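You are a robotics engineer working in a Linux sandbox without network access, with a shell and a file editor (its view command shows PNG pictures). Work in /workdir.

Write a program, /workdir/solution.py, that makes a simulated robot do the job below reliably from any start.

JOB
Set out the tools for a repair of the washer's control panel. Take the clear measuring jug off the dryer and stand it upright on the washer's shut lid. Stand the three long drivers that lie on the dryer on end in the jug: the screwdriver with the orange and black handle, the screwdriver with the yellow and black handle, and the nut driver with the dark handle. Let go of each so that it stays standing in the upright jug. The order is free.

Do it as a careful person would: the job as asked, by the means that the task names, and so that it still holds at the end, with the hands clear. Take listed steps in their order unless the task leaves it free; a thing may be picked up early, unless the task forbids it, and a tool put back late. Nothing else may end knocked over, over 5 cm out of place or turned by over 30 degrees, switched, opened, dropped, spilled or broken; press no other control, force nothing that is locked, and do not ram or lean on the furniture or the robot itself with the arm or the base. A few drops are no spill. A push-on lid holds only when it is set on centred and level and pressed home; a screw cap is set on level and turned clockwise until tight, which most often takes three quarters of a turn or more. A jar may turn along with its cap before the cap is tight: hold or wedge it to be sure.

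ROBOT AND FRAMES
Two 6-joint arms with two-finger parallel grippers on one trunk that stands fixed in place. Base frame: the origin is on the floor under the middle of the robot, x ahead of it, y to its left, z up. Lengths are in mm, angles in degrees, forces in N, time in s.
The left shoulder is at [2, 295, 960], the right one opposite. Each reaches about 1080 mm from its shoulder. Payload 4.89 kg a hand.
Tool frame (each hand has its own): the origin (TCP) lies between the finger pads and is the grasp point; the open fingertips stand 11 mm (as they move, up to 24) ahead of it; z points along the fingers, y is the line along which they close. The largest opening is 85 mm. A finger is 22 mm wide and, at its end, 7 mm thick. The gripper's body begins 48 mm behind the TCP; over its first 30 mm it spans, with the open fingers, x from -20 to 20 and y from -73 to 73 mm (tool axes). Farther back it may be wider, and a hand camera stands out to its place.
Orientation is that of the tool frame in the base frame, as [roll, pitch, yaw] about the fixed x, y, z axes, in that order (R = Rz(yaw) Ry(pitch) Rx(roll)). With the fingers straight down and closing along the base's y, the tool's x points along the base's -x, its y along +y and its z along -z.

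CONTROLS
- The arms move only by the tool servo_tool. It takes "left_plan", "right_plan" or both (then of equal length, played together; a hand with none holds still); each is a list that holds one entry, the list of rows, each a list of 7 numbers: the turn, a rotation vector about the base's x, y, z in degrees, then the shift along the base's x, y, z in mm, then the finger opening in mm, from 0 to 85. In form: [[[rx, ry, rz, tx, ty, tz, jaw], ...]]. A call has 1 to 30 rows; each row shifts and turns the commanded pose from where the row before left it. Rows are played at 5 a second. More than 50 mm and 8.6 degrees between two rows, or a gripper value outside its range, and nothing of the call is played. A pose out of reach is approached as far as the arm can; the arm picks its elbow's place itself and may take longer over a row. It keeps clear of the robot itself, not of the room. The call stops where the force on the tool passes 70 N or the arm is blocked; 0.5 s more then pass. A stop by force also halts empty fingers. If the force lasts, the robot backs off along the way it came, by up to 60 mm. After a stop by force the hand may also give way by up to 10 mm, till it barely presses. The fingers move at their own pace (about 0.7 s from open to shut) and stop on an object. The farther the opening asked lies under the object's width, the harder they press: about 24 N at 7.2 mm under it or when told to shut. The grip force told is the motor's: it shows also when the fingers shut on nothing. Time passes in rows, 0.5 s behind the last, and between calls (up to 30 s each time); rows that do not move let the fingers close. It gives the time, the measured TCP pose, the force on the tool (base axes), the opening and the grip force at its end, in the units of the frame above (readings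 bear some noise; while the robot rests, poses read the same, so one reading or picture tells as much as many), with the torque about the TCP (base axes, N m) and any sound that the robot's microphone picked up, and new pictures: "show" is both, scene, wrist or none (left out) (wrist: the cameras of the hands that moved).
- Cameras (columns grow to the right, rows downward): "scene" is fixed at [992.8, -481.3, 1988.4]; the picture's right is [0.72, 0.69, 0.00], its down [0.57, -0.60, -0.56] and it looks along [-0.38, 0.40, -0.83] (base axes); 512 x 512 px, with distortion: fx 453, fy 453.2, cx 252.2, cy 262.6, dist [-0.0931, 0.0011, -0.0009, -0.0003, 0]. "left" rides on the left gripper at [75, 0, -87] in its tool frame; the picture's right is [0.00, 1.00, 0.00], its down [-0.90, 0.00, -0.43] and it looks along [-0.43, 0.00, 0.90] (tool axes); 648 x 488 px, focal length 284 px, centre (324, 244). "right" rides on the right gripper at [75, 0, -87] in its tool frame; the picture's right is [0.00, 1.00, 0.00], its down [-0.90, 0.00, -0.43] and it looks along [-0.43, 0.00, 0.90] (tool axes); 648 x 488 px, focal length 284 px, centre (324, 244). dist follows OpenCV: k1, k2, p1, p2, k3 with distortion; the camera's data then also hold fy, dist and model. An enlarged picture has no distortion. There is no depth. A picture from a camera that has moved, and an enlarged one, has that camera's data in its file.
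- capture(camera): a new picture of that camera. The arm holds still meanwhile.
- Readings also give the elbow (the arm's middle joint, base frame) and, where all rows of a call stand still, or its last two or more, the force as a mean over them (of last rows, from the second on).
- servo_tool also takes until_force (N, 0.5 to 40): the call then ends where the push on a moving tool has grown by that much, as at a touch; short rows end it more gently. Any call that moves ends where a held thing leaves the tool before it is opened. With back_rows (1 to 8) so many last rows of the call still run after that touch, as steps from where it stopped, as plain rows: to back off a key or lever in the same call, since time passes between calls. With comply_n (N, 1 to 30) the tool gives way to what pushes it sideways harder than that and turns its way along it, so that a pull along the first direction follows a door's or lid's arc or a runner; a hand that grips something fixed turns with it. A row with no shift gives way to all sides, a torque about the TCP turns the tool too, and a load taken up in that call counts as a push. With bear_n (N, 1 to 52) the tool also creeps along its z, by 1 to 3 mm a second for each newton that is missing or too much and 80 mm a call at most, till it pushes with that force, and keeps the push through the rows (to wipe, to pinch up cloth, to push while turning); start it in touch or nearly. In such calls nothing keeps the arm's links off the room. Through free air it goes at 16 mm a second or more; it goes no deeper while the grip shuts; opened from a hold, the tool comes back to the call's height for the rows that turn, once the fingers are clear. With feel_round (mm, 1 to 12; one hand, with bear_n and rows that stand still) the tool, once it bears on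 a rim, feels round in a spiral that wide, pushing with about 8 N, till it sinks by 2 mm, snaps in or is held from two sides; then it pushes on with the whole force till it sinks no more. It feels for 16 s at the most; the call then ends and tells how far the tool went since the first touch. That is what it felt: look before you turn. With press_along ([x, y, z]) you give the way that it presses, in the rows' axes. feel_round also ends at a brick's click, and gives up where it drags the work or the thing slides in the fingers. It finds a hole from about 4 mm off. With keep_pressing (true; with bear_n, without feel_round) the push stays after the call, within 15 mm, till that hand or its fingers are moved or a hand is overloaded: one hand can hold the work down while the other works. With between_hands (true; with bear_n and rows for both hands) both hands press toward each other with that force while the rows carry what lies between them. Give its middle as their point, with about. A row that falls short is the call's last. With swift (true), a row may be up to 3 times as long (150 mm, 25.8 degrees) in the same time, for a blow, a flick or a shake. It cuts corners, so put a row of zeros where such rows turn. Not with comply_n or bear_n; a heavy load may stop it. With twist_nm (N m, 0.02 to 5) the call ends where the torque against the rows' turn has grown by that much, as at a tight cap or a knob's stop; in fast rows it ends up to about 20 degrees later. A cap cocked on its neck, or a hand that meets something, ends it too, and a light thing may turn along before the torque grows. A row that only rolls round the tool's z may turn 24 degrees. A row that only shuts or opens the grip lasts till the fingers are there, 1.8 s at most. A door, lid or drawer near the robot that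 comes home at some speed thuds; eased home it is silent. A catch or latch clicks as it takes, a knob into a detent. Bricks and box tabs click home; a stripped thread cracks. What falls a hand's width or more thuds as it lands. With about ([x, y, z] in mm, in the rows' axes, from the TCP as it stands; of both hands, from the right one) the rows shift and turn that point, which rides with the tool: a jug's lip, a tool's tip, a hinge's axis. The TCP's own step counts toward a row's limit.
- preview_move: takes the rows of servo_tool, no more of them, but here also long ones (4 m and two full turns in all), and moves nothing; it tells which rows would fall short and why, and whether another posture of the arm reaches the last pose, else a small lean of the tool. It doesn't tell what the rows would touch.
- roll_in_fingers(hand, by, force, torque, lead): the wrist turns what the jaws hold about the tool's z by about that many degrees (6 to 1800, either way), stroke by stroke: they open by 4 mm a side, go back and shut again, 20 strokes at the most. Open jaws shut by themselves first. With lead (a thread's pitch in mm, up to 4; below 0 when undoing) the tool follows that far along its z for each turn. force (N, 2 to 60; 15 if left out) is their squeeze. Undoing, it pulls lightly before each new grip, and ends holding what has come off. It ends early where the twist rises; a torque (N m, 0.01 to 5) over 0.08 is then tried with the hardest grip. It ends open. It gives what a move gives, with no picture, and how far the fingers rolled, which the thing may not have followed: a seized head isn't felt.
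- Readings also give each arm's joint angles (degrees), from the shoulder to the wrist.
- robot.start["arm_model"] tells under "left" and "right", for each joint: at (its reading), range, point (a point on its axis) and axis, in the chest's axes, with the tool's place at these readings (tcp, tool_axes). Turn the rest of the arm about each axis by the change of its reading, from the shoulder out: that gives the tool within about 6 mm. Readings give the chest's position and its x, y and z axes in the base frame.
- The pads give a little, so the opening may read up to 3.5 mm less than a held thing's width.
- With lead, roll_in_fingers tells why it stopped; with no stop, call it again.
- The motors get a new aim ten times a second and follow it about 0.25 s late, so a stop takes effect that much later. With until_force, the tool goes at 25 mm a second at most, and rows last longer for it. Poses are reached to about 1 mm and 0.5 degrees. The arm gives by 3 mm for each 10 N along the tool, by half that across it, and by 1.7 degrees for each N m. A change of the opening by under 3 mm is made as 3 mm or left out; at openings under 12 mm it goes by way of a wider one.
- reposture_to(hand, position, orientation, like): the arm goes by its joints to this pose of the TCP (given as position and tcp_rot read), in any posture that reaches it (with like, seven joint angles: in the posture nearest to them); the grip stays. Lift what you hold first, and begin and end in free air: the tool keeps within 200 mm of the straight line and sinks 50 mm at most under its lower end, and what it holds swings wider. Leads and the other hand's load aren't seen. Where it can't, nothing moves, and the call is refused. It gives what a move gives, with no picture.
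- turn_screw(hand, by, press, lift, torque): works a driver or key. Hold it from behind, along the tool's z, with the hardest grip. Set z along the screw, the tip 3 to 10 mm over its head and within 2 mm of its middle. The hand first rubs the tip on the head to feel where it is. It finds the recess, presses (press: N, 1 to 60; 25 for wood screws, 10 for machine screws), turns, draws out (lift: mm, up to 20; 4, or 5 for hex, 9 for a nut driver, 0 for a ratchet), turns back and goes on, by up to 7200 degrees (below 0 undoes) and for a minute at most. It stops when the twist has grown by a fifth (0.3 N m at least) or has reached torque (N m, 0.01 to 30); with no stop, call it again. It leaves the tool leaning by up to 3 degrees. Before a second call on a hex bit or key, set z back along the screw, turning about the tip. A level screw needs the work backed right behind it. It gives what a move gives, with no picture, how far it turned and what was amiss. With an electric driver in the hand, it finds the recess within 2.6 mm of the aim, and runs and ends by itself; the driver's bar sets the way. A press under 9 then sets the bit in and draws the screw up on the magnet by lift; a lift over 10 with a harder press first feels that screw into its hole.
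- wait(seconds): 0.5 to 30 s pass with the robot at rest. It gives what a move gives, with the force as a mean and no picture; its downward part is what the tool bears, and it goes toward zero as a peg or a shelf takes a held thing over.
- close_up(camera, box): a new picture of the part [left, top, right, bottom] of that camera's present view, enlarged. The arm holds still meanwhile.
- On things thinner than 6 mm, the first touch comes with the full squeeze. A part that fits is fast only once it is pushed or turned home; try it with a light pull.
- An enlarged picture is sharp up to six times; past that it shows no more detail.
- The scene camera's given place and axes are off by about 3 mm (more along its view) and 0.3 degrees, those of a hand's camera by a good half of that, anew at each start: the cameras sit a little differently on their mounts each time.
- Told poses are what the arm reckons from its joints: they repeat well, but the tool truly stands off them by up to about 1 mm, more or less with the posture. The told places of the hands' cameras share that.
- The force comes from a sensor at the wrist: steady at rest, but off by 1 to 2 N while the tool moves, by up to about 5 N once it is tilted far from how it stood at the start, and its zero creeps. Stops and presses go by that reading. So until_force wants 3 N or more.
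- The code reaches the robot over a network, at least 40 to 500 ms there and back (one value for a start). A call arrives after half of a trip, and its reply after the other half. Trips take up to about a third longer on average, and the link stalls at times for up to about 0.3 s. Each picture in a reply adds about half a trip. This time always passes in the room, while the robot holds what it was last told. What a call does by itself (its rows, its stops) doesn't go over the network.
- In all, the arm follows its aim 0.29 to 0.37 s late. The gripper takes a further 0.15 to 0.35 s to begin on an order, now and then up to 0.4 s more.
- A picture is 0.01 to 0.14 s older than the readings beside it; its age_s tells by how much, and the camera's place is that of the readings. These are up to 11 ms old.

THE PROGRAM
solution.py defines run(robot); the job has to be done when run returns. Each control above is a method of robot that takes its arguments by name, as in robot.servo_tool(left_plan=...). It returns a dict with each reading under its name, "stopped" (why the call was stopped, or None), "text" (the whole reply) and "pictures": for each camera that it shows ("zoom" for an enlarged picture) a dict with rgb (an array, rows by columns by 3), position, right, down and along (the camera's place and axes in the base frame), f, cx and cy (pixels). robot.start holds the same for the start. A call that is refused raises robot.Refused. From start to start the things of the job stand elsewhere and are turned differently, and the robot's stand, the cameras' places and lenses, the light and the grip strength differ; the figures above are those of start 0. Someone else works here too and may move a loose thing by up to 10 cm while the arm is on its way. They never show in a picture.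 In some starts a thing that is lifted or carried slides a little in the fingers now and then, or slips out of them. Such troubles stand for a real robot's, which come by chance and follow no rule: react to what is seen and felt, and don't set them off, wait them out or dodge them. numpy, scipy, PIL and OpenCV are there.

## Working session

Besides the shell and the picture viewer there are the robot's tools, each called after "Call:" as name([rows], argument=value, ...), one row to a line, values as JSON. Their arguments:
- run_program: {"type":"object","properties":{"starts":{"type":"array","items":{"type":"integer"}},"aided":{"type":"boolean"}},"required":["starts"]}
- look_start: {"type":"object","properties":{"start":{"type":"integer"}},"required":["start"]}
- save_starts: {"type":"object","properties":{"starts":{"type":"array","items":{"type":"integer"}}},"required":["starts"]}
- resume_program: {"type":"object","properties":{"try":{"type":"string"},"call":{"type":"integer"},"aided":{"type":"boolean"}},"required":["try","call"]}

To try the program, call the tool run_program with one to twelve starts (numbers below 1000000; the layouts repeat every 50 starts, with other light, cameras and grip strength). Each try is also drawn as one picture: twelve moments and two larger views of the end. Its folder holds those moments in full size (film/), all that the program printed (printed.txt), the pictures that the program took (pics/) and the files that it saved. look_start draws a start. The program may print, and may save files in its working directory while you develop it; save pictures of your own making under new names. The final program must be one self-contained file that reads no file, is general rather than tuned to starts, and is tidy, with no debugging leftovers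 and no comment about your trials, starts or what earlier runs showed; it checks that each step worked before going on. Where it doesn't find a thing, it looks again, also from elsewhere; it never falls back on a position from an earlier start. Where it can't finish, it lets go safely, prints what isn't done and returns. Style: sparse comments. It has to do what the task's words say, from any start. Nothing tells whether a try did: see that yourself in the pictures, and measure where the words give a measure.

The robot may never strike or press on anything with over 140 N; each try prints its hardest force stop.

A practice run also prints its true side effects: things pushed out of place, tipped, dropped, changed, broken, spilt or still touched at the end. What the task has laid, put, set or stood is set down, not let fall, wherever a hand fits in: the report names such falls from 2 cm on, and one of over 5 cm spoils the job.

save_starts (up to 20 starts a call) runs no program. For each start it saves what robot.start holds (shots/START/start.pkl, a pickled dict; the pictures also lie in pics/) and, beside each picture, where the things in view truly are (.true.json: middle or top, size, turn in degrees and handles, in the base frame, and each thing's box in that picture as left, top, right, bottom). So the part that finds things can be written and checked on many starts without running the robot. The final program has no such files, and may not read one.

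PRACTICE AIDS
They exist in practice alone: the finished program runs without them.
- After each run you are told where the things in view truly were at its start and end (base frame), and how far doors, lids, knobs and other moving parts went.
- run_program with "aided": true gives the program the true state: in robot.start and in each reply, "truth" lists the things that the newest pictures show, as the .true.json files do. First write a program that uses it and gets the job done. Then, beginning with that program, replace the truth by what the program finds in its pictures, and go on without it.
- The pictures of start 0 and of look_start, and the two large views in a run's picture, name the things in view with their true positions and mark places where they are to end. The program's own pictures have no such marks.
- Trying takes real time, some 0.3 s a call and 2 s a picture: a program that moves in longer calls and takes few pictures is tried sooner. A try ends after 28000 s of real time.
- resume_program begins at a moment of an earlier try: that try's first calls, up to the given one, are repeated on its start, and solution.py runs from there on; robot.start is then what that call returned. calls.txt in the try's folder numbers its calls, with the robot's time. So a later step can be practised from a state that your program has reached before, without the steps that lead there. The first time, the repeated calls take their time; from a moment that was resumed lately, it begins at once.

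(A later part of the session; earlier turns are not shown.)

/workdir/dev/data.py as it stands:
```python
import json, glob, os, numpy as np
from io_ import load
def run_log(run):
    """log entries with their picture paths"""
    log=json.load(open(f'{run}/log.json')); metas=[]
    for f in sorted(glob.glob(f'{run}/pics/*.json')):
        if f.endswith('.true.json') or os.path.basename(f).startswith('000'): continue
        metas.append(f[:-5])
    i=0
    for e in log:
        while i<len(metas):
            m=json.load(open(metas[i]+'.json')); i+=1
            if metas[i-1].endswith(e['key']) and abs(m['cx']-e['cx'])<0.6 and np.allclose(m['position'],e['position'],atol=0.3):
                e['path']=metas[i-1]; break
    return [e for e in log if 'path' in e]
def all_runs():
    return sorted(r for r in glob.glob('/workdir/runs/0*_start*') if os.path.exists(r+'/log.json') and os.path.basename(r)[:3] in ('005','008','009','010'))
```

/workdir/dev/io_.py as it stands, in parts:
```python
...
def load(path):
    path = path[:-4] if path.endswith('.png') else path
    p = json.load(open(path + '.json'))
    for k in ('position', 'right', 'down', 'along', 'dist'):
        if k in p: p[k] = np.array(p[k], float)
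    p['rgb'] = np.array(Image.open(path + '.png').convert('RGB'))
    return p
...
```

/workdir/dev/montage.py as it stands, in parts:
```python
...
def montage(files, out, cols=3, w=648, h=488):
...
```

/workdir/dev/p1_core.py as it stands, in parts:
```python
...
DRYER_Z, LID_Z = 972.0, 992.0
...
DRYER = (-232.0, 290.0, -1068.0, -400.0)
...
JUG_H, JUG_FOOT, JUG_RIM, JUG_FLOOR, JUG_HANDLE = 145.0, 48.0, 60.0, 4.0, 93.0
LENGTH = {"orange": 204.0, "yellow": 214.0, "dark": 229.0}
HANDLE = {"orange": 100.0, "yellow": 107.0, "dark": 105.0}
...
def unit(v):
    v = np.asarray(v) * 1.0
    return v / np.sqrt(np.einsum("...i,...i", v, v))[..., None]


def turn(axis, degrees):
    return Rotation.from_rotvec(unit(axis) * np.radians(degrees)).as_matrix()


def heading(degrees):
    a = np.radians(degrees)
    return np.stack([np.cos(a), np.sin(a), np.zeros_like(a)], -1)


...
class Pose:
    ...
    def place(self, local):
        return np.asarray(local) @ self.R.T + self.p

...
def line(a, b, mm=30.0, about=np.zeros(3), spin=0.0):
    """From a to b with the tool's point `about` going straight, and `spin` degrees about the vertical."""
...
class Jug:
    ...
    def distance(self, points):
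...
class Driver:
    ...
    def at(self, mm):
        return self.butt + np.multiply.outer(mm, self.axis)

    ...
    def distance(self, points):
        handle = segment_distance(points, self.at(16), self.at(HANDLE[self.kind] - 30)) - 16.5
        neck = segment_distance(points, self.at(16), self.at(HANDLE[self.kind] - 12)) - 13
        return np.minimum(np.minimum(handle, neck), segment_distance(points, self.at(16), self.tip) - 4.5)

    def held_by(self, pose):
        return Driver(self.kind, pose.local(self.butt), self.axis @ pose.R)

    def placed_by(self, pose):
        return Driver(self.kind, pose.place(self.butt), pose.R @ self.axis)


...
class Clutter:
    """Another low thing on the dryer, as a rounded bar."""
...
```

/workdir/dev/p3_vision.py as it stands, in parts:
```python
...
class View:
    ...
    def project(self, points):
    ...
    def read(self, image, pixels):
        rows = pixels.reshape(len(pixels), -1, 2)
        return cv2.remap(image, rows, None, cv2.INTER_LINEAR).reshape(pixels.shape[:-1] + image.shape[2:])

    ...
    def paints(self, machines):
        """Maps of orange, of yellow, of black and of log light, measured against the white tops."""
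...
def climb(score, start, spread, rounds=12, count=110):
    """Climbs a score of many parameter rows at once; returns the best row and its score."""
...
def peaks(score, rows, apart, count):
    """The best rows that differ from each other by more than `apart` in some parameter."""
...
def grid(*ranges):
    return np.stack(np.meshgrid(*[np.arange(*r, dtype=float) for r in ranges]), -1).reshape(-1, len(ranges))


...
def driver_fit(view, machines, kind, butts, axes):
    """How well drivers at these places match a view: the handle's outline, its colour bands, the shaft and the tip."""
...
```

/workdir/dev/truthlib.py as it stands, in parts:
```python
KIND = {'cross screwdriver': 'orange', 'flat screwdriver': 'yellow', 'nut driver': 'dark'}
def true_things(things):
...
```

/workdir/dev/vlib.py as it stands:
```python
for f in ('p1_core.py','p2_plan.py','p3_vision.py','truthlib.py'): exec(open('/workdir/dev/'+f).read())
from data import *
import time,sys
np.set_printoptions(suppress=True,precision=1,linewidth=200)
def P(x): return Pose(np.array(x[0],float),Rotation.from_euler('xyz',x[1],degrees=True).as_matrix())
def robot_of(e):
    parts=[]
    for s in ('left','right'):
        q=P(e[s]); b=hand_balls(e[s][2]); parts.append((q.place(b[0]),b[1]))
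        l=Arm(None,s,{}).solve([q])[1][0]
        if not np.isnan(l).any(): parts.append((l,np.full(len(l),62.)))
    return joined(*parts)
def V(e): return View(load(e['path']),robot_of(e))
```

```bash
cd /workdir/dev && cat t15.py t10.py t2.py io_.py montage.py; ls ../runs; ls ../runs/008_start6; ls ../runs/008_start6/pics | head -100; cat ../runs/008_start6/pics/010*.true.json | head -100
```

```text
from vlib import *
S={}
for run in all_runs():
    n=0
    for e in run_log(run):
        if e['cam']=='scene' or e['key']=='zoom': continue
        tag=e['tag'].split('_')[0]
        if tag not in ('overview','back','pre','at'): continue
        if tag=='overview':
            n+=1
            if n>3: continue
        T=true_things(e['truth']); v=V(e); M=T['machines']
        for k in LENGTH:
            if '_' in e['tag'] and not e['tag'].endswith(k): continue
            D=T[k]; lying=abs(D.axis[2])<0.3
            vis=v.shows(D.at(np.linspace(0,100,6))).mean() if lying else -1
            t=time.time()
            r=find_lying([v],M,k,D.at(50)+[20,10,0] if '_' in e['tag'] else None)
            if not r: r=[(Driver(k,np.zeros(3),UP),0.0)]
            F,f=r[0]; d=F.at(50)-D.at(50)
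            S.setdefault((tag,k),[]).append((run[-7:],vis,d@heading(D.yaw),d@heading(D.yaw+90),d[2],wrap(F.yaw-D.yaw),np.degrees(F.axis[2]-D.axis[2]),f,time.time()-t))
for k,v in sorted(S.items()):
    a=np.array([x[1:] for x in v]); ok=(np.hypot(a[:,1],a[:,2])<12)&(abs(a[:,4])<8)
    print(k,len(v),'ok',ok.sum(),'mean',a[ok,1:6].mean(0),'sd',a[ok,1:6].std(0),'max',abs(a[ok,1:6]).max(0),'fit %.2f %.2f'%(a[ok,6].min(),np.median(a[ok,6])),'t %.2f'%a[:,7].mean(),'absent max %.2f'%a[a[:,0]<=0,6].max(initial=0))
    b=' | '.join('%s v%.1f d%.0f y%.0f f%.2f'%(x[0][-3:],x[1],np.hypot(x[2],x[3]),x[5],x[7]) for x,o in zip(v,ok) if not o and (x[1]>0.6 or x[7]>0.45))
    if b: print('     bad:',b)
from vlib import *
S={}
for run in all_runs():
    for e in run_log(run):
        if e['tag'] in ('survey','overview','back','prejug','jugset','stood_orange','stood_dark','atjug','empty') and e['cam']!='scene':
            T=true_things(e['truth']); J=T['jug']; v=V(e); M=T['machines']
            if T['jug_tilt']>1: continue
            vis=v.shows(jug_outline(v.eye,J.foot[None])[0,:4]).mean()
            t=time.time()
            r=find_jug([v],M,J.foot+[21,-13,0],100) if e['tag'] in('prejug','atjug') else find_jug([v],M)
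            if r[0] is None: continue
            S.setdefault((e['tag'],e['cam']),[]).append((run[-7:],vis,*(r[0].foot-J.foot)[:2],wrap(r[0].yaw-J.yaw),r[1],r[2],time.time()-t,flat(J.foot-v.eye)))
for k,v in S.items():
    a=np.array([x[1:] for x in v]); ok=(np.hypot(a[:,1],a[:,2])<9); yok=ok&(abs(a[:,3])<8)
    print(k,len(v),'ok',ok.sum(),'yaw ok',yok.sum(),'err',np.abs(a[ok,1:3]).mean(0),np.abs(a[ok,1:3]).max(0,initial=0),'fit ok %.2f..%.2f'%(a[ok,4].min(initial=9),a[ok,4].max(initial=0)),'h %.2f'%a[yok,5].min(initial=9),'t %.1f'%a[:,6].mean())
    print('     bad:',' | '.join('%s v%.1f d%.0f y%.0f f%.2f h%.2f'%(x[0][-3:],x[1],np.hypot(x[2],x[3]),x[4],x[5],x[6]) for x,o in zip(v,yok) if not o and (x[1]>0.7 or x[5]>0.5)))
for f in ('p1_core.py','p2_plan.py','truthlib.py'): exec(open(f).read())
import pickle,time,json,sys
np.set_printoptions(suppress=True,precision=0)
for s in range(30):
    d = pickle.load(open(f'/workdir/shots/{s}/start.pkl', 'rb'))
    T=true_things(json.load(open(f'/workdir/shots/{s}/pics/000_scene.true.json'))['things'])
    arm=Arm(None,'right',d); M=T['machines']; t0=time.time()
    ds=[T[k] for k in LENGTH]
    goal=jug_spots(arm,M)[0]
    pj=plan_jug(arm,T['jug'],M,ds,goal)
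    if pj is None: print(s,'NO JUG PLAN'); continue
    g=pj[0]; spin=bearing(pj[3].R[:,2])-bearing(g.R[:,2])
    txt=f"{s} goal {goal-M.lid} r={flat(goal-arm.base):.0f} pitch {np.degrees(np.arccos(-g.R[2,2])):.0f} off {wrap(bearing(g.p-T['jug'].foot)-T['jug'].yaw):.0f} cam {g.R[2,0]:.1f}|"
    jug=Jug(goal,T['jug'].yaw+spin); standing=[]
    for D in ds:
        oth=[o for o in ds if o is not D and o.kind not in [x.kind for x in standing]]+[jug]+standing
        g=standing_grasp(arm,D,M,oth)
        if g is None:
            ps=plan_shift(arm,arm,D,M,oth)
            if ps is None: txt+=' NOSHIFT'; continue
            D=D.held_by(ps[0]).placed_by(ps[3]); g=standing_grasp(arm,D,M,oth); txt+=f' shift{len(ps[2])}'
        held=D.held_by(g); pe=plan_carry(arm,g.moved(DRIVER_LIFT*UP),held,jug,standing,M,oth)
        txt+=f" t{np.degrees(np.arccos(-g.R[2,2])):.0f}"
        if pe is None: txt+=' NOENTRY'; continue
        txt+=f" lw{len(pe[2])} y{bearing(pe[2][-1].R@held.axis):.0f} up{len(pe[3])}"
        G=pe[0]; ah=bearing(jug.foot-arm.base)
        txt+=f" a{wrap(bearing(-G.axis)-ah):.0f} l{np.degrees(np.arccos(-G.axis[2])):.0f} c{clearance([pe[1]],hand_balls(48),standing+[jug]):.0f}/{min(99,clearance(pe[4]+[pe[1]],held.balls(),standing)):.0f} |"
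        standing.append(G)
    print(txt,f'{time.time()-t0:.1f}s')
import json, numpy as np, cv2
from PIL import Image
def load(path):
    path = path[:-4] if path.endswith('.png') else path
    p = json.load(open(path + '.json'))
    for k in ('position', 'right', 'down', 'along', 'dist'):
        if k in p: p[k] = np.array(p[k], float)
    p['rgb'] = np.array(Image.open(path + '.png').convert('RGB'))
    return p
def project(pic, P):
    d = np.asarray(P, float) - pic['position']
    z = d @ pic['along']; x = d @ pic['right'] / z; y = d @ pic['down'] / z
    if 'dist' in pic:
        k1, k2, p1, p2, k3 = pic['dist']; r = x*x + y*y; g = 1 + r*(k1 + r*(k2 + r*k3))
        x, y = x*g + 2*p1*x*y + p2*(r + 2*x*x), y*g + p1*(r + 2*y*y) + 2*p2*x*y
    return np.stack([pic['f']*x + pic['cx'], pic.get('fy', pic['f'])*y + pic['cy']], -1)
def rect(pic, o, a, b, na, nb, s):
    u, v = np.meshgrid(np.arange(na)*s, np.arange(nb)*s)
    P = np.asarray(o, float) + u[..., None]*np.asarray(a, float) + v[..., None]*np.asarray(b, float)
    m = (project(pic, P) - 0.5).astype(np.float32)
    return cv2.remap(pic['rgb'], m[..., 0], m[..., 1], cv2.INTER_LINEAR)
def gridded(im, x0, y0, s, step, sy=1):
    im = im.copy()
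    for x in range(int(np.ceil(x0/step))*step, int(x0 + im.shape[1]*s), step):
        c = int(round((x - x0)/s)); im[::4, min(c, im.shape[1]-1)] = (0, 0, 255); cv2.putText(im, str(x), (c+1, 10), 0, .35, (255, 0, 0))
    for k in range(-200, 200):
        y = k*step; c = int(round((y - y0)*sy/s))
        if 0 <= c < im.shape[0]: im[c, ::4] = (0, 0, 255); cv2.putText(im, str(y), (1, c-1), 0, .35, (255, 0, 0))
    return im
def lid_true(s):
    t=json.load(open(f'/workdir/shots/{s}/pics/000_scene.true.json'))
    return np.array([x for x in t['things'] if x['name']=='washer lid'][0]['centre'])*[1,1,0]+[0,1,0]
import sys
from PIL import Image, ImageDraw
def montage(files, out, cols=3, w=648, h=488):
    rows = (len(files) + cols - 1)//cols
    im = Image.new('RGB', (w*cols, h*rows))
    for i, f in enumerate(files):
        a = Image.open(f).convert('RGB') if isinstance(f, str) else Image.fromarray(f)
        a.thumbnail((w, h))
        if isinstance(f, str): ImageDraw.Draw(a).text((3, 3), '/'.join(f.split('/')[-3:]), fill=(255, 0, 255))
        im.paste(a, (w*(i % cols), h*(i//cols)))
    im.save(out)
if __name__ == '__main__':
    cols = int(sys.argv[2]); w = int(sys.argv[3])
    montage(sys.argv[4:], sys.argv[1], cols, w, w*488//648)
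003_start0
004_start22
005_start0
005_start1
005_start2
005_start3
005_start4
005_start5
006_start4
007_start3
007_start4
008_start10
008_start11
008_start12
008_start13
008_start14
008_start15
008_start16
008_start17
008_start6
008_start7
008_start8
008_start9
calls.txt
film
film.png
log.json
notes.txt
pics
printed.txt
solution.py
000_left.json
000_left.png
000_right.json
000_right.png
000_scene.json
000_scene.png
002_left.json
002_left.png
005_right.json
005_right.png
006_scene.json
006_scene.png
008_right.json
008_right.png
010_right.json
010_right.png
011_zoom.json
011_zoom.png
012_zoom.json
012_zoom.png
015_left.json
015_left.png
017_right.json
017_right.png
020_right.json
020_right.png
022_right.json
022_right.png
027_right.json
027_right.png
028_left.json
028_left.png
034_right.json
034_right.png
035_left.json
035_left.png
036_zoom.json
036_zoom.png
039_right.json
039_right.png
042_right.json
042_right.png
055_right.json
055_right.png
058_right.json
058_right.png
061_right.json
061_right.png
065_right.json
065_right.png
066_left.json
066_left.png
071_right.json
071_right.png
072_left.json
072_left.png
073_scene.json
073_scene.png
075_right.json
075_right.png
079_right.json
079_right.png
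083_right.json
083_right.png
086_right.json
086_right.png
091_right.json
091_right.png
092_left.json
092_left.png
093_right.json
093_right.png
094_left.json
094_left.png
099_left.json
099_left.png
103_right.json
103_right.png
104_left.json
104_left.png
105_zoom.json
105_zoom.png
108_right.json
108_right.png
110_right.json
110_right.png
114_right.json
114_right.png
117_right.json
117_right.png
123_right.json
123_right.png
129_right.json
129_right.png
130_left.json
130_left.png
135_left.json
135_left.png
138_right.json
138_right.pngcat: '../runs/008_start6/pics/010*.true.json': No such file or directory
```

```bash
cd /workdir/dev && python3 - <<'E'
from data import *
from montage import montage
L=run_log('../runs/008_start6')
print([(e['tag'],e['cam']) for e in L])
sel=[e['path']+'.png' for e in L if e['tag'] in('lifted_dark','wait_dark','mouth_dark','bottom_dark','stood_dark','end') and e['key']!='zoom'][-9:]
montage(sel,'/tmp/m.png',3,648,488)
print(json.dumps(L[-1]['truth']))
print(json.dumps([e for e in L if e['tag']=='mouth_dark'][0]['truth']))
E
```

```text
[('survey', 'left'), ('survey', 'right'), ('survey', 'scene'), ('overview', 'right'), ('back', 'right'), ('jugzoom', 'right'), ('jugzoom', 'scene'), ('empty', 'left'), ('prejug', 'right'), ('atjug', 'right'), ('shutjug', 'right'), ('jugheld', 'right'), ('jugheld', 'left'), ('jugset', 'right'), ('jugset', 'left'), ('jugsetzoom', 'left'), ('pre_orange', 'right'), ('at_orange', 'right'), ('shifted_orange', 'right'), ('pre_orange', 'right'), ('at_orange', 'right'), ('slid', 'right'), ('slid', 'left'), ('overview', 'right'), ('lost', 'left'), ('lost', 'scene'), ('pre_orange', 'right'), ('at_orange', 'right'), ('lifted_orange', 'right'), ('wait_orange', 'right'), ('slid', 'right'), ('slid', 'left'), ('mouth_orange',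 'right'), ('mouth_orange', 'left'), ('bottom_orange', 'left'), ('stood_orange', 'right'), ('stood_orange', 'left'), ('stoodzoom_orange', 'left'), ('overview', 'right'), ('pre_yellow', 'right'), ('at_yellow', 'right'), ('lifted_yellow', 'right'), ('wait_yellow', 'right'), ('mouth_yellow', 'right'), ('mouth_yellow', 'left'), ('bottom_yellow', 'left'), ('stood_yellow', 'right'), ('stood_yellow', 'left'), ('stoodzoom_yellow', 'left'), ('pre_dark', 'right'), ('at_dark', 'right'), ('lifted_dark', 'right'), ('wait_dark', 'right'), ('mouth_dark', 'right'), ('mouth_dark', 'left'), ('bottom_dark', 'left'), ('stood_dark', 'right'), ('stood_dark', 'left'), ('stoodzoom_dark', 'left'), ('overview', 'right'), ('end', 'left'), ('end', 'scene')]
[{"name": "measuring jug", "centre": [682.0, 183.0, 1064.0], "size": [173.0, 120.0, 145.0], "yaw": -109.0, "tilt": 0, "foot_top_z": [992.0, 1137.0], "handles": [[656.0, 107.0, 1072.0]]}, {"name": "washer lid", "centre": [733.0, 299.0, 985.0], "handles": [[526.0, 300.0, 987.0]], "moves": "turns", "axis": [0.0, 1.0, 0.0], "pivot": [938.0, 300.0, 984.0], "now": -0.0, "shut_open": [0.0, 104.0]}, {"name": "cross screwdriver", "centre": [705.0, 179.0, 1095.0], "size": [204.0, 34.0, 31.0], "yaw": 162.0, "tilt": 79, "foot_top_z": [991.0, 1199.0], "handles": [[721.0, 174.0, 1149.0]]}, {"name": "flat screwdriver", "centre": [682.0, 224.0, 1099.0], "size": [214.0, 34.0, 31.0], "yaw": -66.0, "tilt": 85, "foot_top_z": [991.0, 1207.0], "handles": [[674.0, 242.0, 1156.0]]}, {"name": "nut driver", "centre": [668.0, 168.0, 1103.0], "size": [229.0, 34.0, 30.0], "yaw": 93.0, "tilt": 106, "foot_top_z": [988.0, 1219.0], "handles": [[670.0, 144.0, 1167.0]]}, {"name": "dryer heat dial", "centre": [1054.0, -206.0, 1058.0], "handles": [[1050.0, -206.0, 1060.0]], "moves":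 "turns", "axis": [0.9, 0.0, -0.43], "pivot": [1064.0, -206.0, 1054.0], "now": 0.0, "shut_open": [0.0, 120.0]}, {"name": "washer start button", "centre": [1012.0, 60.0, 1056.0], "handles": [[1008.0, 60.0, 1059.0]], "moves": "slides", "axis": [0.9, 0.0, -0.43], "now": -0.0, "shut_open": [0.0, 5.0]}, {"name": "dryer wrinkle care dial", "centre": [1054.0, -306.0, 1058.0], "handles": [[1050.0, -306.0, 1060.0]], "moves": "turns", "axis": [0.9, 0.0, -0.43], "pivot": [1064.0, -306.0, 1054.0], "now": 0.0, "shut_open": [0.0, 60.0]}, {"name": "dryer timer dial", "centre": [1054.0, -446.0, 1058.0], "handles": [[1050.0, -446.0, 1060.0]], "moves": "turns", "axis": [0.9, 0.0, -0.43], "pivot": [1064.0, -446.0, 1054.0], "now": -0.0, "shut_open": [0.0, 180.0]}, {"name": "washer cycle dial", "centre": [1008.0, 305.0, 1058.0], "handles": [[1004.0, 305.0, 1060.0]], "moves": "turns", "axis": [0.9, 0.0, -0.43], "pivot": [1018.0, 305.0, 1054.0], "now": 0.0, "shut_open": [0.0, 250.0]}, {"name": "dryer start button", "centre": [1058.0, -611.0, 1056.0], "handles": [[1054.0, -611.0, 1059.0]], "moves": "slides", "axis": [0.9, 0.0, -0.43], "now": -0.0, "shut_open": [0.0, 5.0]}, {"name": "laundry soap bar", "centre": [800.0, -730.0, 987.0], "size": [90.0, 56.0, 30.0], "yaw": -90.0, "tilt": 0, "foot_top_z": [972.0, 1002.0]}, {"name": "dryer drum", "centre": [867.0, -434.0, 600.0], "moves": "turns", "axis": [1.0, 0.0, 0.0], "pivot": [869.0, -434.0, 600.0], "now": 0.0, "shut_open": [0.0, 360.0]}, {"name": "washer temperature dial", "centre": [1008.0, 440.0, 1058.0], "handles": [[1004.0, 440.0, 1060.0]], "moves": "turns", "axis": [0.9, 0.0, -0.43], "pivot": [1018.0, 440.0, 1054.0], "now": 0.0, "shut_open": [0.0, 120.0]}, {"name": "dryer door", "centre": [504.0, -442.0, 636.0], "handles": [[495.0, -191.0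, 884.0]], "moves": "turns", "axis": [0.0, 0.0, 1.0], "pivot": [487.0, -759.0, 600.0], "now": 0.0, "shut_open": [0.0, 115.0]}]
[{"name": "measuring jug", "centre": [682.0, 183.0, 1064.0], "size": [173.0, 120.0, 145.0], "yaw": -109.0, "tilt": 0, "foot_top_z": [992.0, 1137.0], "handles": [[656.0, 107.0, 1072.0]]}, {"name": "washer lid", "centre": [733.0, 299.0, 985.0], "handles": [[526.0, 300.0, 987.0]], "moves": "turns", "axis": [0.0, 1.0, 0.0], "pivot": [938.0, 300.0, 984.0], "now": -0.0, "shut_open": [0.0, 104.0]}, {"name": "cross screwdriver", "centre": [705.0, 179.0, 1095.0], "size": [204.0, 34.0, 31.0], "yaw": 163.0, "tilt": 79, "foot_top_z": [991.0, 1199.0], "handles": [[722.0, 174.0, 1149.0]]}, {"name": "flat screwdriver", "centre": [682.0, 224.0, 1099.0], "size": [214.0, 34.0, 31.0], "yaw": -66.0, "tilt": 85, "foot_top_z": [991.0, 1207.0], "handles": [[675.0, 242.0, 1156.0]]}, {"name": "nut driver", "centre": [669.0, 106.0, 1267.0], "size": [229.0, 34.0, 30.0], "yaw": 95.0, "tilt": 101, "foot_top_z": [1152.0, 1383.0], "handles": [[671.0, 84.0, 1332.0]]}, {"name": "dryer heat dial", "centre": [1054.0, -206.0, 1058.0], "handles": [[1050.0, -206.0, 1060.0]], "moves": "turns", "axis": [0.9, 0.0, -0.43], "pivot": [1064.0, -206.0, 1054.0], "now": 0.0, "shut_open": [0.0, 120.0]}, {"name": "washer start button", "centre": [1012.0, 60.0, 1056.0], "handles": [[1008.0, 60.0, 1059.0]], "moves": "slides", "axis": [0.9, 0.0, -0.43], "now": -0.0, "shut_open": [0.0, 5.0]}, {"name": "dryer wrinkle care dial", "centre": [1054.0, -306.0, 1058.0], "handles": [[1050.0, -306.0, 1060.0]], "moves": "turns", "axis": [0.9, 0.0, -0.43], "pivot": [1064.0, -306.0, 1054.0], "now": 0.0, "shut_open": [0.0, 60.0]}, {"name": "dryer timer dial", "centre": [1054.0, -446.0, 1058.0], "handles": [[1050.0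, -446.0, 1060.0]], "moves": "turns", "axis": [0.9, 0.0, -0.43], "pivot": [1064.0, -446.0, 1054.0], "now": -0.0, "shut_open": [0.0, 180.0]}, {"name": "washer cycle dial", "centre": [1008.0, 305.0, 1058.0], "handles": [[1004.0, 305.0, 1060.0]], "moves": "turns", "axis": [0.9, 0.0, -0.43], "pivot": [1018.0, 305.0, 1054.0], "now": 0.0, "shut_open": [0.0, 250.0]}, {"name": "dryer start button", "centre": [1058.0, -611.0, 1056.0], "handles": [[1054.0, -611.0, 1059.0]], "moves": "slides", "axis": [0.9, 0.0, -0.43], "now": -0.0, "shut_open": [0.0, 5.0]}, {"name": "laundry soap bar", "centre": [800.0, -730.0, 987.0], "size": [90.0, 56.0, 30.0], "yaw": -90.0, "tilt": 0, "foot_top_z": [972.0, 1002.0]}, {"name": "dryer drum", "centre": [867.0, -434.0, 600.0], "moves": "turns", "axis": [1.0, 0.0, 0.0], "pivot": [869.0, -434.0, 600.0], "now": 0.0, "shut_open": [0.0, 360.0]}, {"name": "washer temperature dial", "centre": [1008.0, 440.0, 1058.0], "handles": [[1004.0, 440.0, 1060.0]], "moves": "turns", "axis": [0.9, 0.0, -0.43], "pivot": [1018.0, 440.0, 1054.0], "now": 0.0, "shut_open": [0.0, 120.0]}, {"name": "dryer door", "centre": [504.0, -442.0, 636.0], "handles": [[495.0, -191.0, 884.0]], "moves": "turns", "axis": [0.0, 0.0, 1.0], "pivot": [487.0, -759.0, 600.0], "now": 0.0, "shut_open": [0.0, 115.0]}]
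```

View /tmp/m.png

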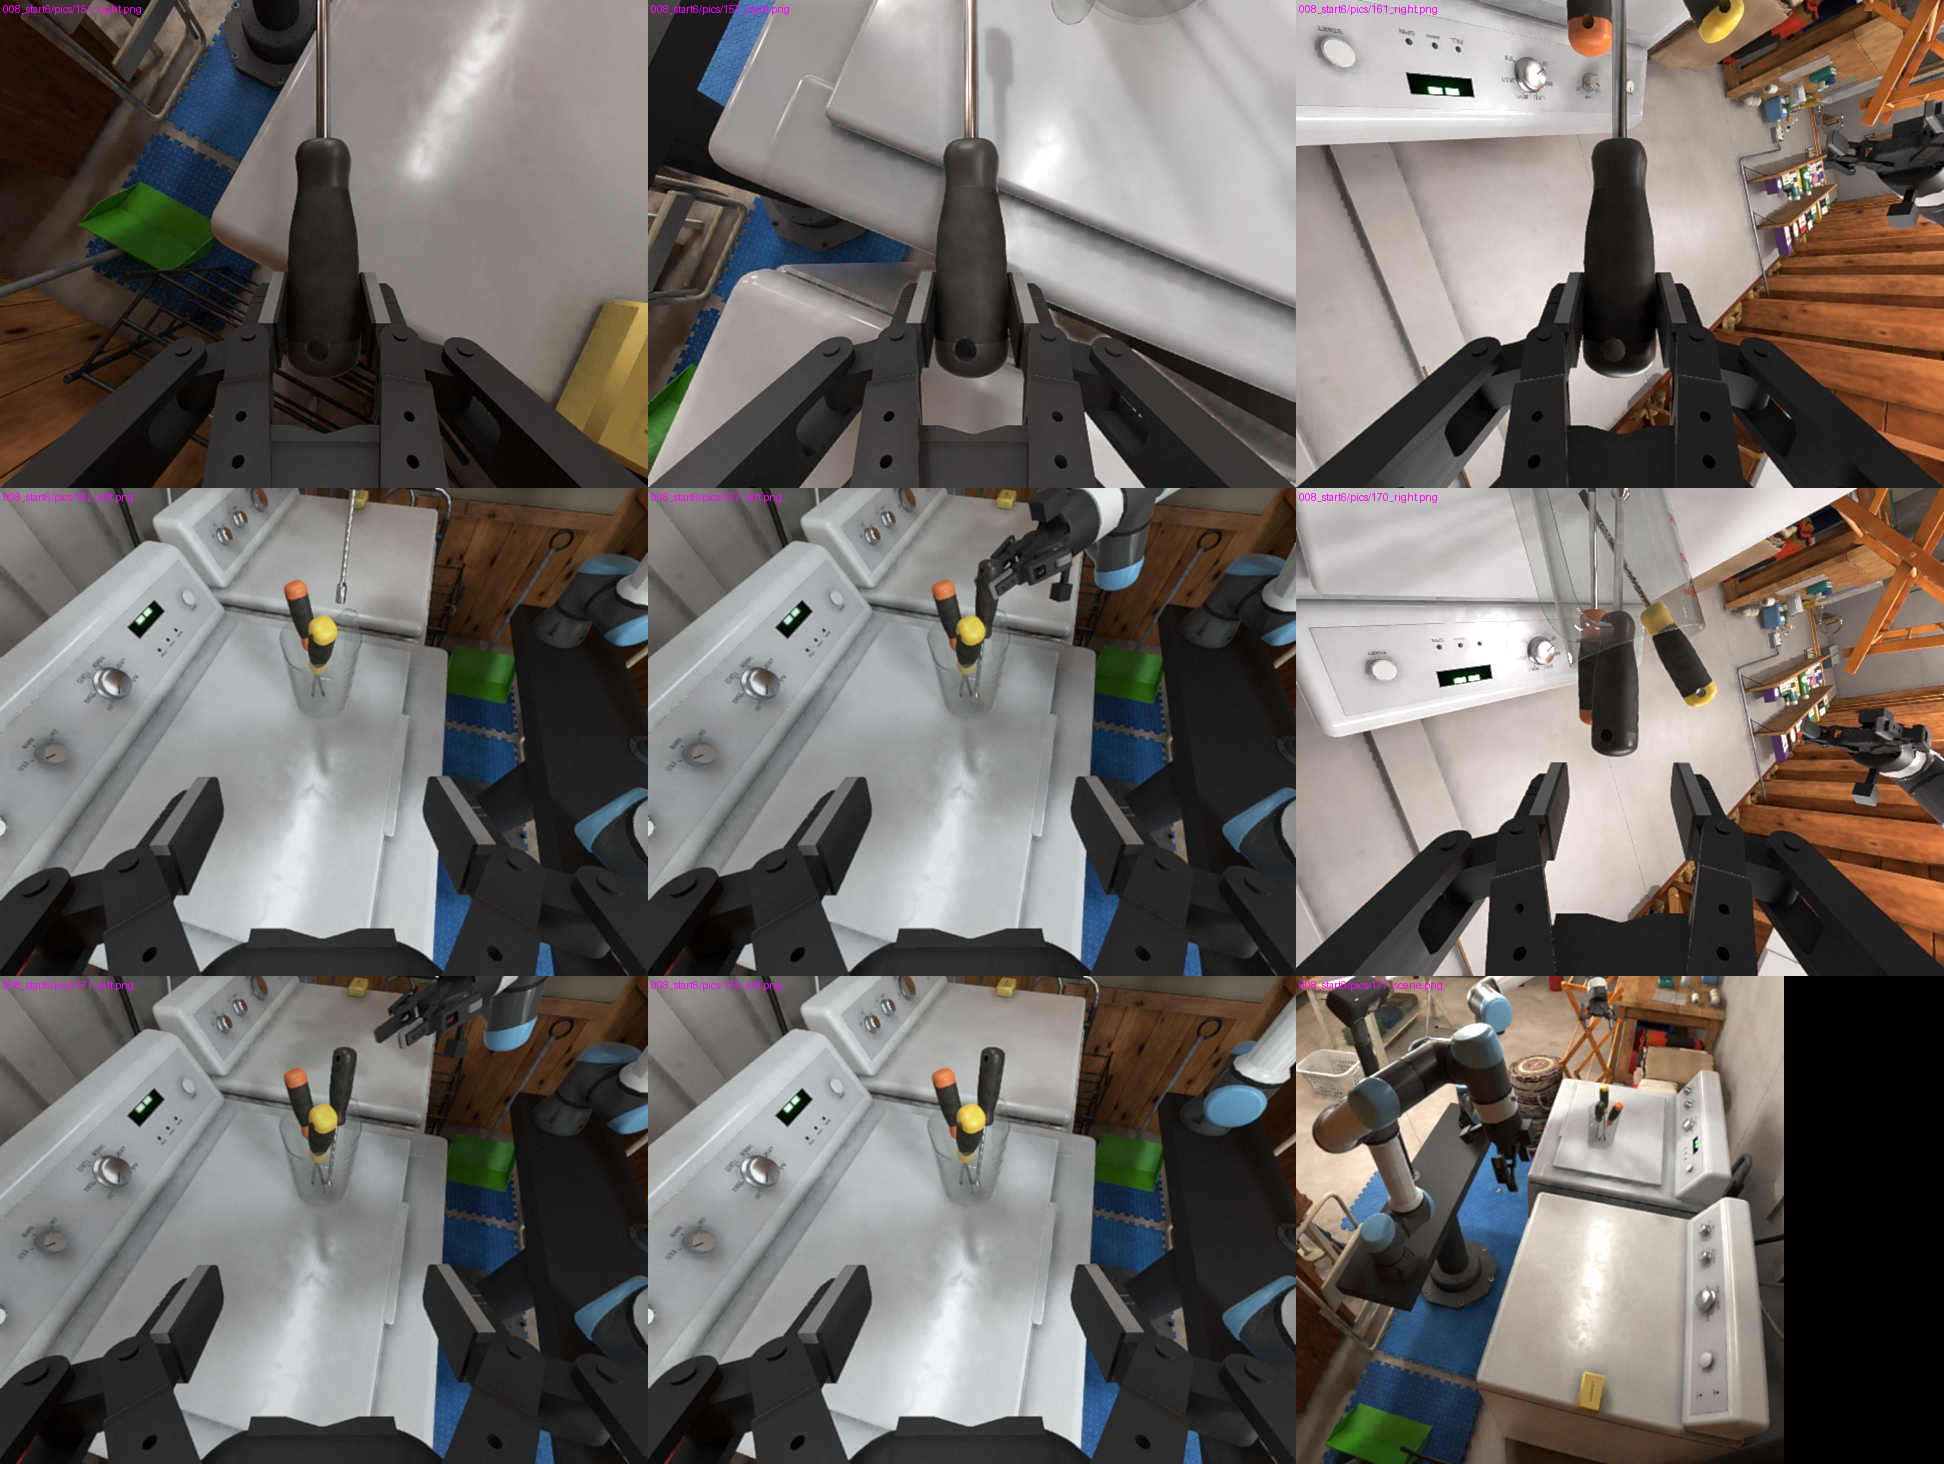

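```bash
cd /workdir/dev && python3 - <<'E'
import json,collections
c=collections.Counter()
for s in range(30):
    names=set()
    for cam in ('scene','left','right'):
        for t in json.load(open(f'/workdir/shots/{s}/pics/000_{cam}.true.json'))['things']:
            if 'moves' not in t: names.add((t['name'],tuple(t.get('size',()))))
    c.update(names)
for k,v in c.items(): print(k,v)
E
cat >> p3_vision.py <<'E'


def find_held(views, machines, held, pose):
    """The held driver in the tool frame, after it may have slid or swung between the pads; and how well it fits."""
    pinch = -held.butt @ held.axis
    ways = np.array([held.axis, unit(np.cross(held.axis, [0, 1, 0])), [0, 1, 0]])

    def drivers(rows):
        axes = unit(held.axis + np.radians(rows[:, 3:]) @ ways[1:])
        return held.at(pinch) + rows[:, :3] @ ways - pinch * axes, axes

    def score(rows):
        butts, axes = drivers(rows)
        fits = [driver_fit(v, machines, held.kind, pose.place(butts), axes @ pose.R.T) for v in views]
        return np.mean(fits, 0) - 0.02 * np.log1p((rows / [8, 3, 1.5, 5, 1.5]) ** 2).sum(1)

    seeds = peaks(score, grid((-12, 25, 3), (-6, 7, 3), (0, 1), (-30, 31, 1.5), (0, 1)), (4, 4, 1, 4, 1), 3)
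    best, fit = max((climb(score, s, (2, 2, 0.7, 1.2, 0.7)) for s in seeds), key=lambda o: o[1])
    return Driver(held.kind, *[a[0] for a in drivers(best[None])]), fit


def find_standing(views, machines, kind, jug, last=None):
    """This driver standing in the jug, from where it meets the floor and the rim; and how well it fits."""
    def drivers(rows):
        tips = jug.foot + np.c_[rows[:, :2], JUG_FLOOR + np.abs(rows[:, 4])]
        axes = unit(tips - jug.foot - np.c_[rows[:, 2:4], np.full(len(rows), JUG_H)])
        return tips - LENGTH[kind] * axes, axes

    def score(rows):
        butts, axes = drivers(rows)
        fits = [driver_fit(v, machines, kind, butts, axes) for v in views]
        outside = np.maximum(np.hypot(*rows[:, :2].T) - JUG_FOOT + 4, 0) + np.maximum(np.hypot(*rows[:, 2:4].T) - JUG_RIM + 12, 0)
        moved = 0 if last is None else np.log1p((((butts + LENGTH[kind] * axes - last.tip) / 8) ** 2).sum(1))
        return 0.5 * (np.max(fits, 0) + np.mean(fits, 0)) - 0.02 * outside - 0.004 * np.abs(rows[:, 4]) - 0.02 * moved

    rows = grid((-40, 41, 10), (-40, 41, 10), (0, 360, 6), (34, 47, 9), (0, 1))
    rows[:, 2:4] = rows[:, 3:4] * heading(rows[:, 2])[:, :2]
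    seeds = peaks(score, rows[np.hypot(*rows[:, :2].T) < 45], (15, 15, 8, 8, 1), 4)
    best, fit = max((climb(score, s, (5, 5, 2.5, 2.5, 2)) for s in seeds), key=lambda o: o[1])
    return Driver(kind, *[a[0] for a in drivers(best[None])]), fit


def find_clutter(view, machines, drivers):
    """Coloured things on the dryer that are none of the drivers."""
    x, y = np.meshgrid(np.arange(DRYER[0] + 6, DRYER[1] - 6, 3), np.arange(DRYER[2] + 6, DRYER[3] - 6, 3))
    points = np.dstack([x + machines.lid[0], y + machines.lid[1], np.full(x.shape, DRYER_Z + 15)])
    coloured = view.read(view.paints(machines), view.project(points))[..., :2].sum(-1) > 0.35
    for driver in drivers:
        coloured &= driver.distance(points) > 5
    labels, count = ndimage.label(ndimage.binary_opening(coloured, np.ones((4, 4))))
    found = []
    for blob in (points[labels == n] for n in range(1, count + 1)):
        middle, sides, angle = cv2.minAreaRect(np.float32(blob[:, :2]))
        if len(blob) > 150 and min(sides) > 25:
            middle, half = np.r_[middle, blob[0, 2]], heading(angle + 90.0 * (sides[1] > sides[0])) * (np.ptp(sides) / 2 + 3)
            found.append(Clutter(middle - half, middle + half, min(sides) / 2 + 4))
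    return found
E
cat > t17.py <<'E'
from vlib import *
from montage import montage
def draw(v,D,im,col):
    px=v.project(D.at(np.array([0,HANDLE[D.kind],LENGTH[D.kind]]))[None])[0]
    for a,b in zip(px,px[1:]): cv2.line(im,tuple(np.int32(a*16)),tuple(np.int32(b*16)),col,1,cv2.LINE_AA,4)
    for a in px: cv2.circle(im,tuple(np.int32(a*16)),40,col,1,cv2.LINE_AA,4)
if __name__=='__main__':
  rng=np.random.default_rng(1); ims=[]
  for run in all_runs():
    L=run_log(run); out=run[-7:]
    for i,e in enumerate(L):
        if e['tag'].startswith('at_'):
            k=e['tag'][3:]; held=true_things(e['truth'])[k].held_by(P(e['right']))
        if e['tag'].startswith('mouth_') and e['cam']=='right':
            pose=P(e['right']); vs=[V(e),V(L[i+1])]; M=true_things(e['truth'])['machines']
            t=time.time(); F,f=find_held(vs,M,held,pose); t=time.time()-t
            R=turn([0,1,0],rng.uniform(-8,8)); pr=Driver(k,R@(held.butt+held.axis*rng.uniform(-10,10)),R@held.axis)
            G,g=find_held(vs,M,pr,pose); O,o=find_held(vs[:1],M,pr,pose)
            out+=f' | {k[0]} {F.tip-held.tip} f{f:.2f} re{np.linalg.norm(G.tip-F.tip):.0f} own{np.linalg.norm(O.tip-F.tip):.0f}'
            if np.linalg.norm(F.tip-held.tip)>9 and len(ims)<12:
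                for v in vs:
                    im=np.uint8(v.rgb).copy(); draw(v,held.placed_by(pose),im,(255,0,0)); draw(v,F.placed_by(pose),im,(0,255,0)); ims.append(im[:400,174:474])
    print(out,'%.2f'%t)
  montage(ims,'/tmp/m.png',6,300,400)
E
python3 t17.py
```

```text
('nut driver', (229.0, 34.0, 30.0)) 30
('measuring jug', (173.0, 120.0, 145.0)) 30
('flat screwdriver', (214.0, 34.0, 31.0)) 30
('cross screwdriver', (204.0, 34.0, 31.0)) 30Traceback (most recent call last):
  File "/workdir/dev/t17.py", line 16, in <module>
    t=time.time(); F,f=find_held(vs,M,held,pose); t=time.time()-t
                                      ^^^^
NameError: name 'held' is not defined. Did you mean: 'help'?
```

```bash
cd /workdir/dev && python3 - <<'E'
from data import *
import collections
c=collections.Counter()
for r in all_runs():
    L=run_log(r)
    c.update({(t['name'],tuple(t.get('size',()))) for e in L for t in e['truth'] if 'moves' not in t})
    if r.endswith('start0'): print([(e['tag'],e['cam']) for e in L])
    print(r[-7:],[ (np.array(t['centre'][:2])-[x for x in L[-1]['truth'] if x['name']=='washer lid'][0]['centre'][:2],t['yaw']) for t in L[-1]['truth'] if 'soap' in t['name']])
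print(c)
E
sed -i "s/if e\['tag'\].startswith('at_'):/if e['tag'].startswith('lifted_') or e['tag'].startswith('at_'):/; s/k=e\['tag'\]\[3:\]; held=true_things(e\['truth'\])\[k\].held_by(P(e\['right'\]))/k=e['tag'].split('_')[1]; held=true_things(e['truth'])[k].held_by(P(e['right'])) if e['tag'][0]=='a' else held/" t17.py; sed -i "s/for run in all_runs():/for run in all_runs()[6:]:/" t17.py; python3 t17.py
```

```text
[('survey', 'left'), ('survey', 'right'), ('survey', 'scene'), ('overview', 'right'), ('back', 'right'), ('jugzoom', 'right'), ('jugzoom', 'scene'), ('empty', 'left'), ('prejug', 'right'), ('jugheld', 'right'), ('jugheld', 'left'), ('jugset', 'right'), ('jugset', 'left'), ('jugsetzoom', 'left'), ('pre_orange', 'right'), ('wait_orange', 'right'), ('wait_orange', 'left'), ('mouth_orange', 'right'), ('mouth_orange', 'left'), ('bottom_orange', 'left'), ('stood_orange', 'right'), ('stood_orange', 'left'), ('stoodzoom_orange', 'left'), ('overview', 'right'), ('pre_yellow', 'right'), ('shifted_yellow', 'right'), ('pre_yellow', 'right'), ('wait_yellow', 'right'), ('wait_yellow', 'left'), ('mouth_yellow', 'right'), ('mouth_yellow', 'left'), ('bottom_yellow', 'left'), ('stood_yellow', 'right'), ('stood_yellow', 'left'), ('stoodzoom_yellow', 'left'), ('pre_dark', 'right'), ('wait_dark', 'right'), ('wait_dark', 'left'), ('mouth_dark', 'right'), ('mouth_dark', 'left'), ('bottom_dark', 'left'), ('stood_dark', 'right'), ('stood_dark', 'left'), ('stoodzoom_dark', 'left'), ('overview', 'right'), ('end', 'left'), ('end', 'scene')]
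_start0 [(array([ 170., -849.]), -90.0)]
_start1 [(array([  67., -919.]), -90.0)]
_start2 [(array([  67., -783.]), -90.0)]
_start3 [(array([  67., -789.]), -90.0)]
_start4 [(array([  67., -808.]), -90.0)]
_start5 [(array([ 137., -849.]), -90.0)]
start10 [(array([  67., -790.]), -90.0)]
start11 [(array([  67., -913.]), -90.0)]
start12 [(array([  67., -949.]), -90.0)]
start13 [(array([  67., -927.]), -90.0)]
start14 [(array([  67., -927.]), -90.0)]
start15 [(array([ 158., -849.]), -90.0)]
start16 [(array([  67., -941.]), -90.0)]
start17 [(array([   67., -1023.]), -90.0)]
_start6 [(array([   67., -1029.]), -90.0)]
_start7 [(array([  13., -849.]), -90.0)]
_start8 [(array([  67., -977.]), -90.0)]
_start9 [(array([  67., -806.]), -90.0)]
Counter({('measuring jug', (173.0, 120.0, 145.0)): 18, ('cross screwdriver', (204.0, 34.0, 31.0)): 18, ('flat screwdriver', (214.0, 34.0, 31.0)): 18, ('laundry soap bar', (90.0, 56.0, 30.0)): 18, ('nut driver', (229.0, 34.0, 30.0)): 18})
start10 | o [0.1 4.6 1. ] f0.58 re0 own5 | y [-0.9  4.1  2.3] f0.54 re0 own6 | d [-0.8  2.3  2.6] f0.49 re0 own15 0.25
start11 | o [-1.7 -0.3  0.9] f0.67 re0 own1 | y [-1.7  0.1 -2.4] f0.55 re0 own3 | d [-2.8 -2.   3.2] f0.58 re0 own9 0.25
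start12 | o [-3.9  0.7  1.4] f0.57 re0 own3 | y [-1.2  0.5  0. ] f0.65 re2 own2 | d [-2.7  1.9  3.7] f0.59 re1 own6 0.25
start13 | o [-2.9 -0.7  4.6] f0.62 re7 own16 | y [-2.  -3.   1.2] f0.58 re2 own0 | d [-15.9  -1.8  20.6] f0.53 re0 own6 0.25
start14 | o [-1.5  3.7  0.1] f0.60 re1 own3 | y [-0.1  2.1 -0. ] f0.51 re0 own6 | d [-6.2  4.2  5.9] f0.55 re0 own5 0.25
start15 | o [ 0.6  2.4 -1.1] f0.65 re0 own2 | y [ 0.1  2.3 -3. ] f0.58 re1 own1 | d [ 0.7  0.7 -1.7] f0.60 re0 own9 0.24
start16 | o [-1.4 -0.2  0.4] f0.63 re0 own3 | y [-1.5 -2.1 -2.1] f0.57 re0 own2 | d [-4.3  1.8  0.6] f0.54 re0 own3 0.25
start17 0.25
_start6 | o [-9.1  0.5 10.2] f0.61 re0 own1 | y [-5.5  2.2  2. ] f0.62 re1 own3 | d [-2.3  0.   3.5] f0.40 re0 own57 0.25
_start7 | o [-3.7  1.2  4.6] f0.66 re0 own0 | y [-1.7  1.8  0.9] f0.59 re1 own2 | d [-3.1  3.   2. ] f0.59 re0 own4 0.24
_start8 | o [-0.7  4.1  1.6] f0.63 re0 own2 | y [-0.7  5.3  0.8] f0.63 re0 own1 | d [-1.5  5.6  3.2] f0.53 re0 own4 0.25
_start9 | o [ 0.7  1.8 -0.5] f0.60 re0 own1 | y [-3.1  1.3  1.5] f0.60 re0 own1 | d [ 0.4  3.4 -0.2] f0.51 re6 own23 0.25
```

View /tmp/m.png

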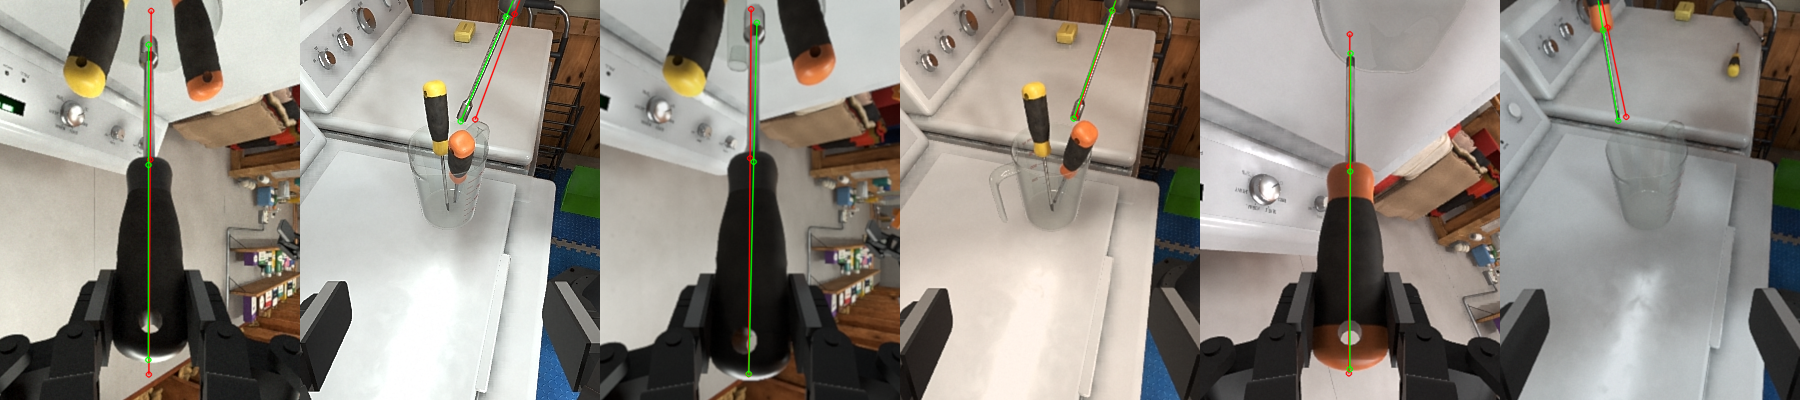

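```bash
cd /workdir/dev && cat > t18.py <<'E'
from t17 import *
ims=[]; S={}
for run in all_runs():
    L=run_log(run); out=run[-7:]; last={}
    for i,e in enumerate(L):
        if e['tag'].startswith('stood_') and e['cam']=='right':
            T=true_things(e['truth']); vs=[V(e),V(L[i+1])]; M=T['machines']; J=T['jug']
            raw={KIND[t['name']]:t for t in e['truth'] if t['name'] in KIND}
            pics=[np.uint8(v.rgb).copy() for v in vs]
            for k in LENGTH:
                up=abs(T[k].axis[2])>0.7
                t=time.time(); F,f=find_standing(vs,M,k,J); t=time.time()-t
                G,g=find_standing(vs[1:],M,k,J)
                S.setdefault((k,up),[]).append((f,g,np.linalg.norm(F.at(50)-raw[k]['handles'][0]),np.linalg.norm(F.tip-T[k].tip),np.linalg.norm(G.at(50)-raw[k]['handles'][0]),np.linalg.norm(F.tip-G.tip)))
                if up:
                    for v,im in zip(vs,pics): draw(v,F,im,(0,255,0))
            if e['tag']=='stood_dark' and len(ims)<24: ims+=[pics[0][:300,174:474],cv2.resize(pics[1][40:250,220:430],(300,300),interpolation=cv2.INTER_CUBIC)]
np.set_printoptions(precision=2)
for k,v in S.items():
    a=np.array(v); print(k,len(a),'min',a.min(0),'med',np.median(a,0),'max',a.max(0))
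print(t)
montage(ims,'/tmp/m2.png',6,300,300)
E
python3 t18.py
```

```text
('orange', np.True_) 51 min [0.36 0.22 3.54 8.54 2.15 0.19] med [ 0.69  0.52  5.3  12.27  6.44  2.68] max [ 0.84  0.89 34.56 44.92 87.98 71.49]
('yellow', np.False_) 17 min [  0.2    0.02 291.04 275.44 304.08   0.1 ] med [  0.28   0.29 489.92 405.71 493.25   2.06] max [  0.32   0.35 791.16 763.07 785.93  75.16]
('dark', np.False_) 34 min [  0.22   0.02 349.44 398.43 352.44   0.55] med [  0.37   0.38 736.62 671.08 725.05   7.86] max [   0.45    0.48  953.16  916.88 1012.51   71.45]
('yellow', np.True_) 34 min [0.37 0.26 0.56 7.06 1.09 0.64] med [ 0.64  0.57  4.28 12.06  6.25 10.85] max [  0.76   0.84  14.82  53.05 101.85  49.37]
('dark', np.True_) 17 min [0.43 0.28 2.   2.86 3.26 2.83] med [ 0.63  0.47  5.04  6.62  9.38 22.35] max [ 0.76  0.87 23.93 38.66 91.03 78.42]
0.48248791694641113
```

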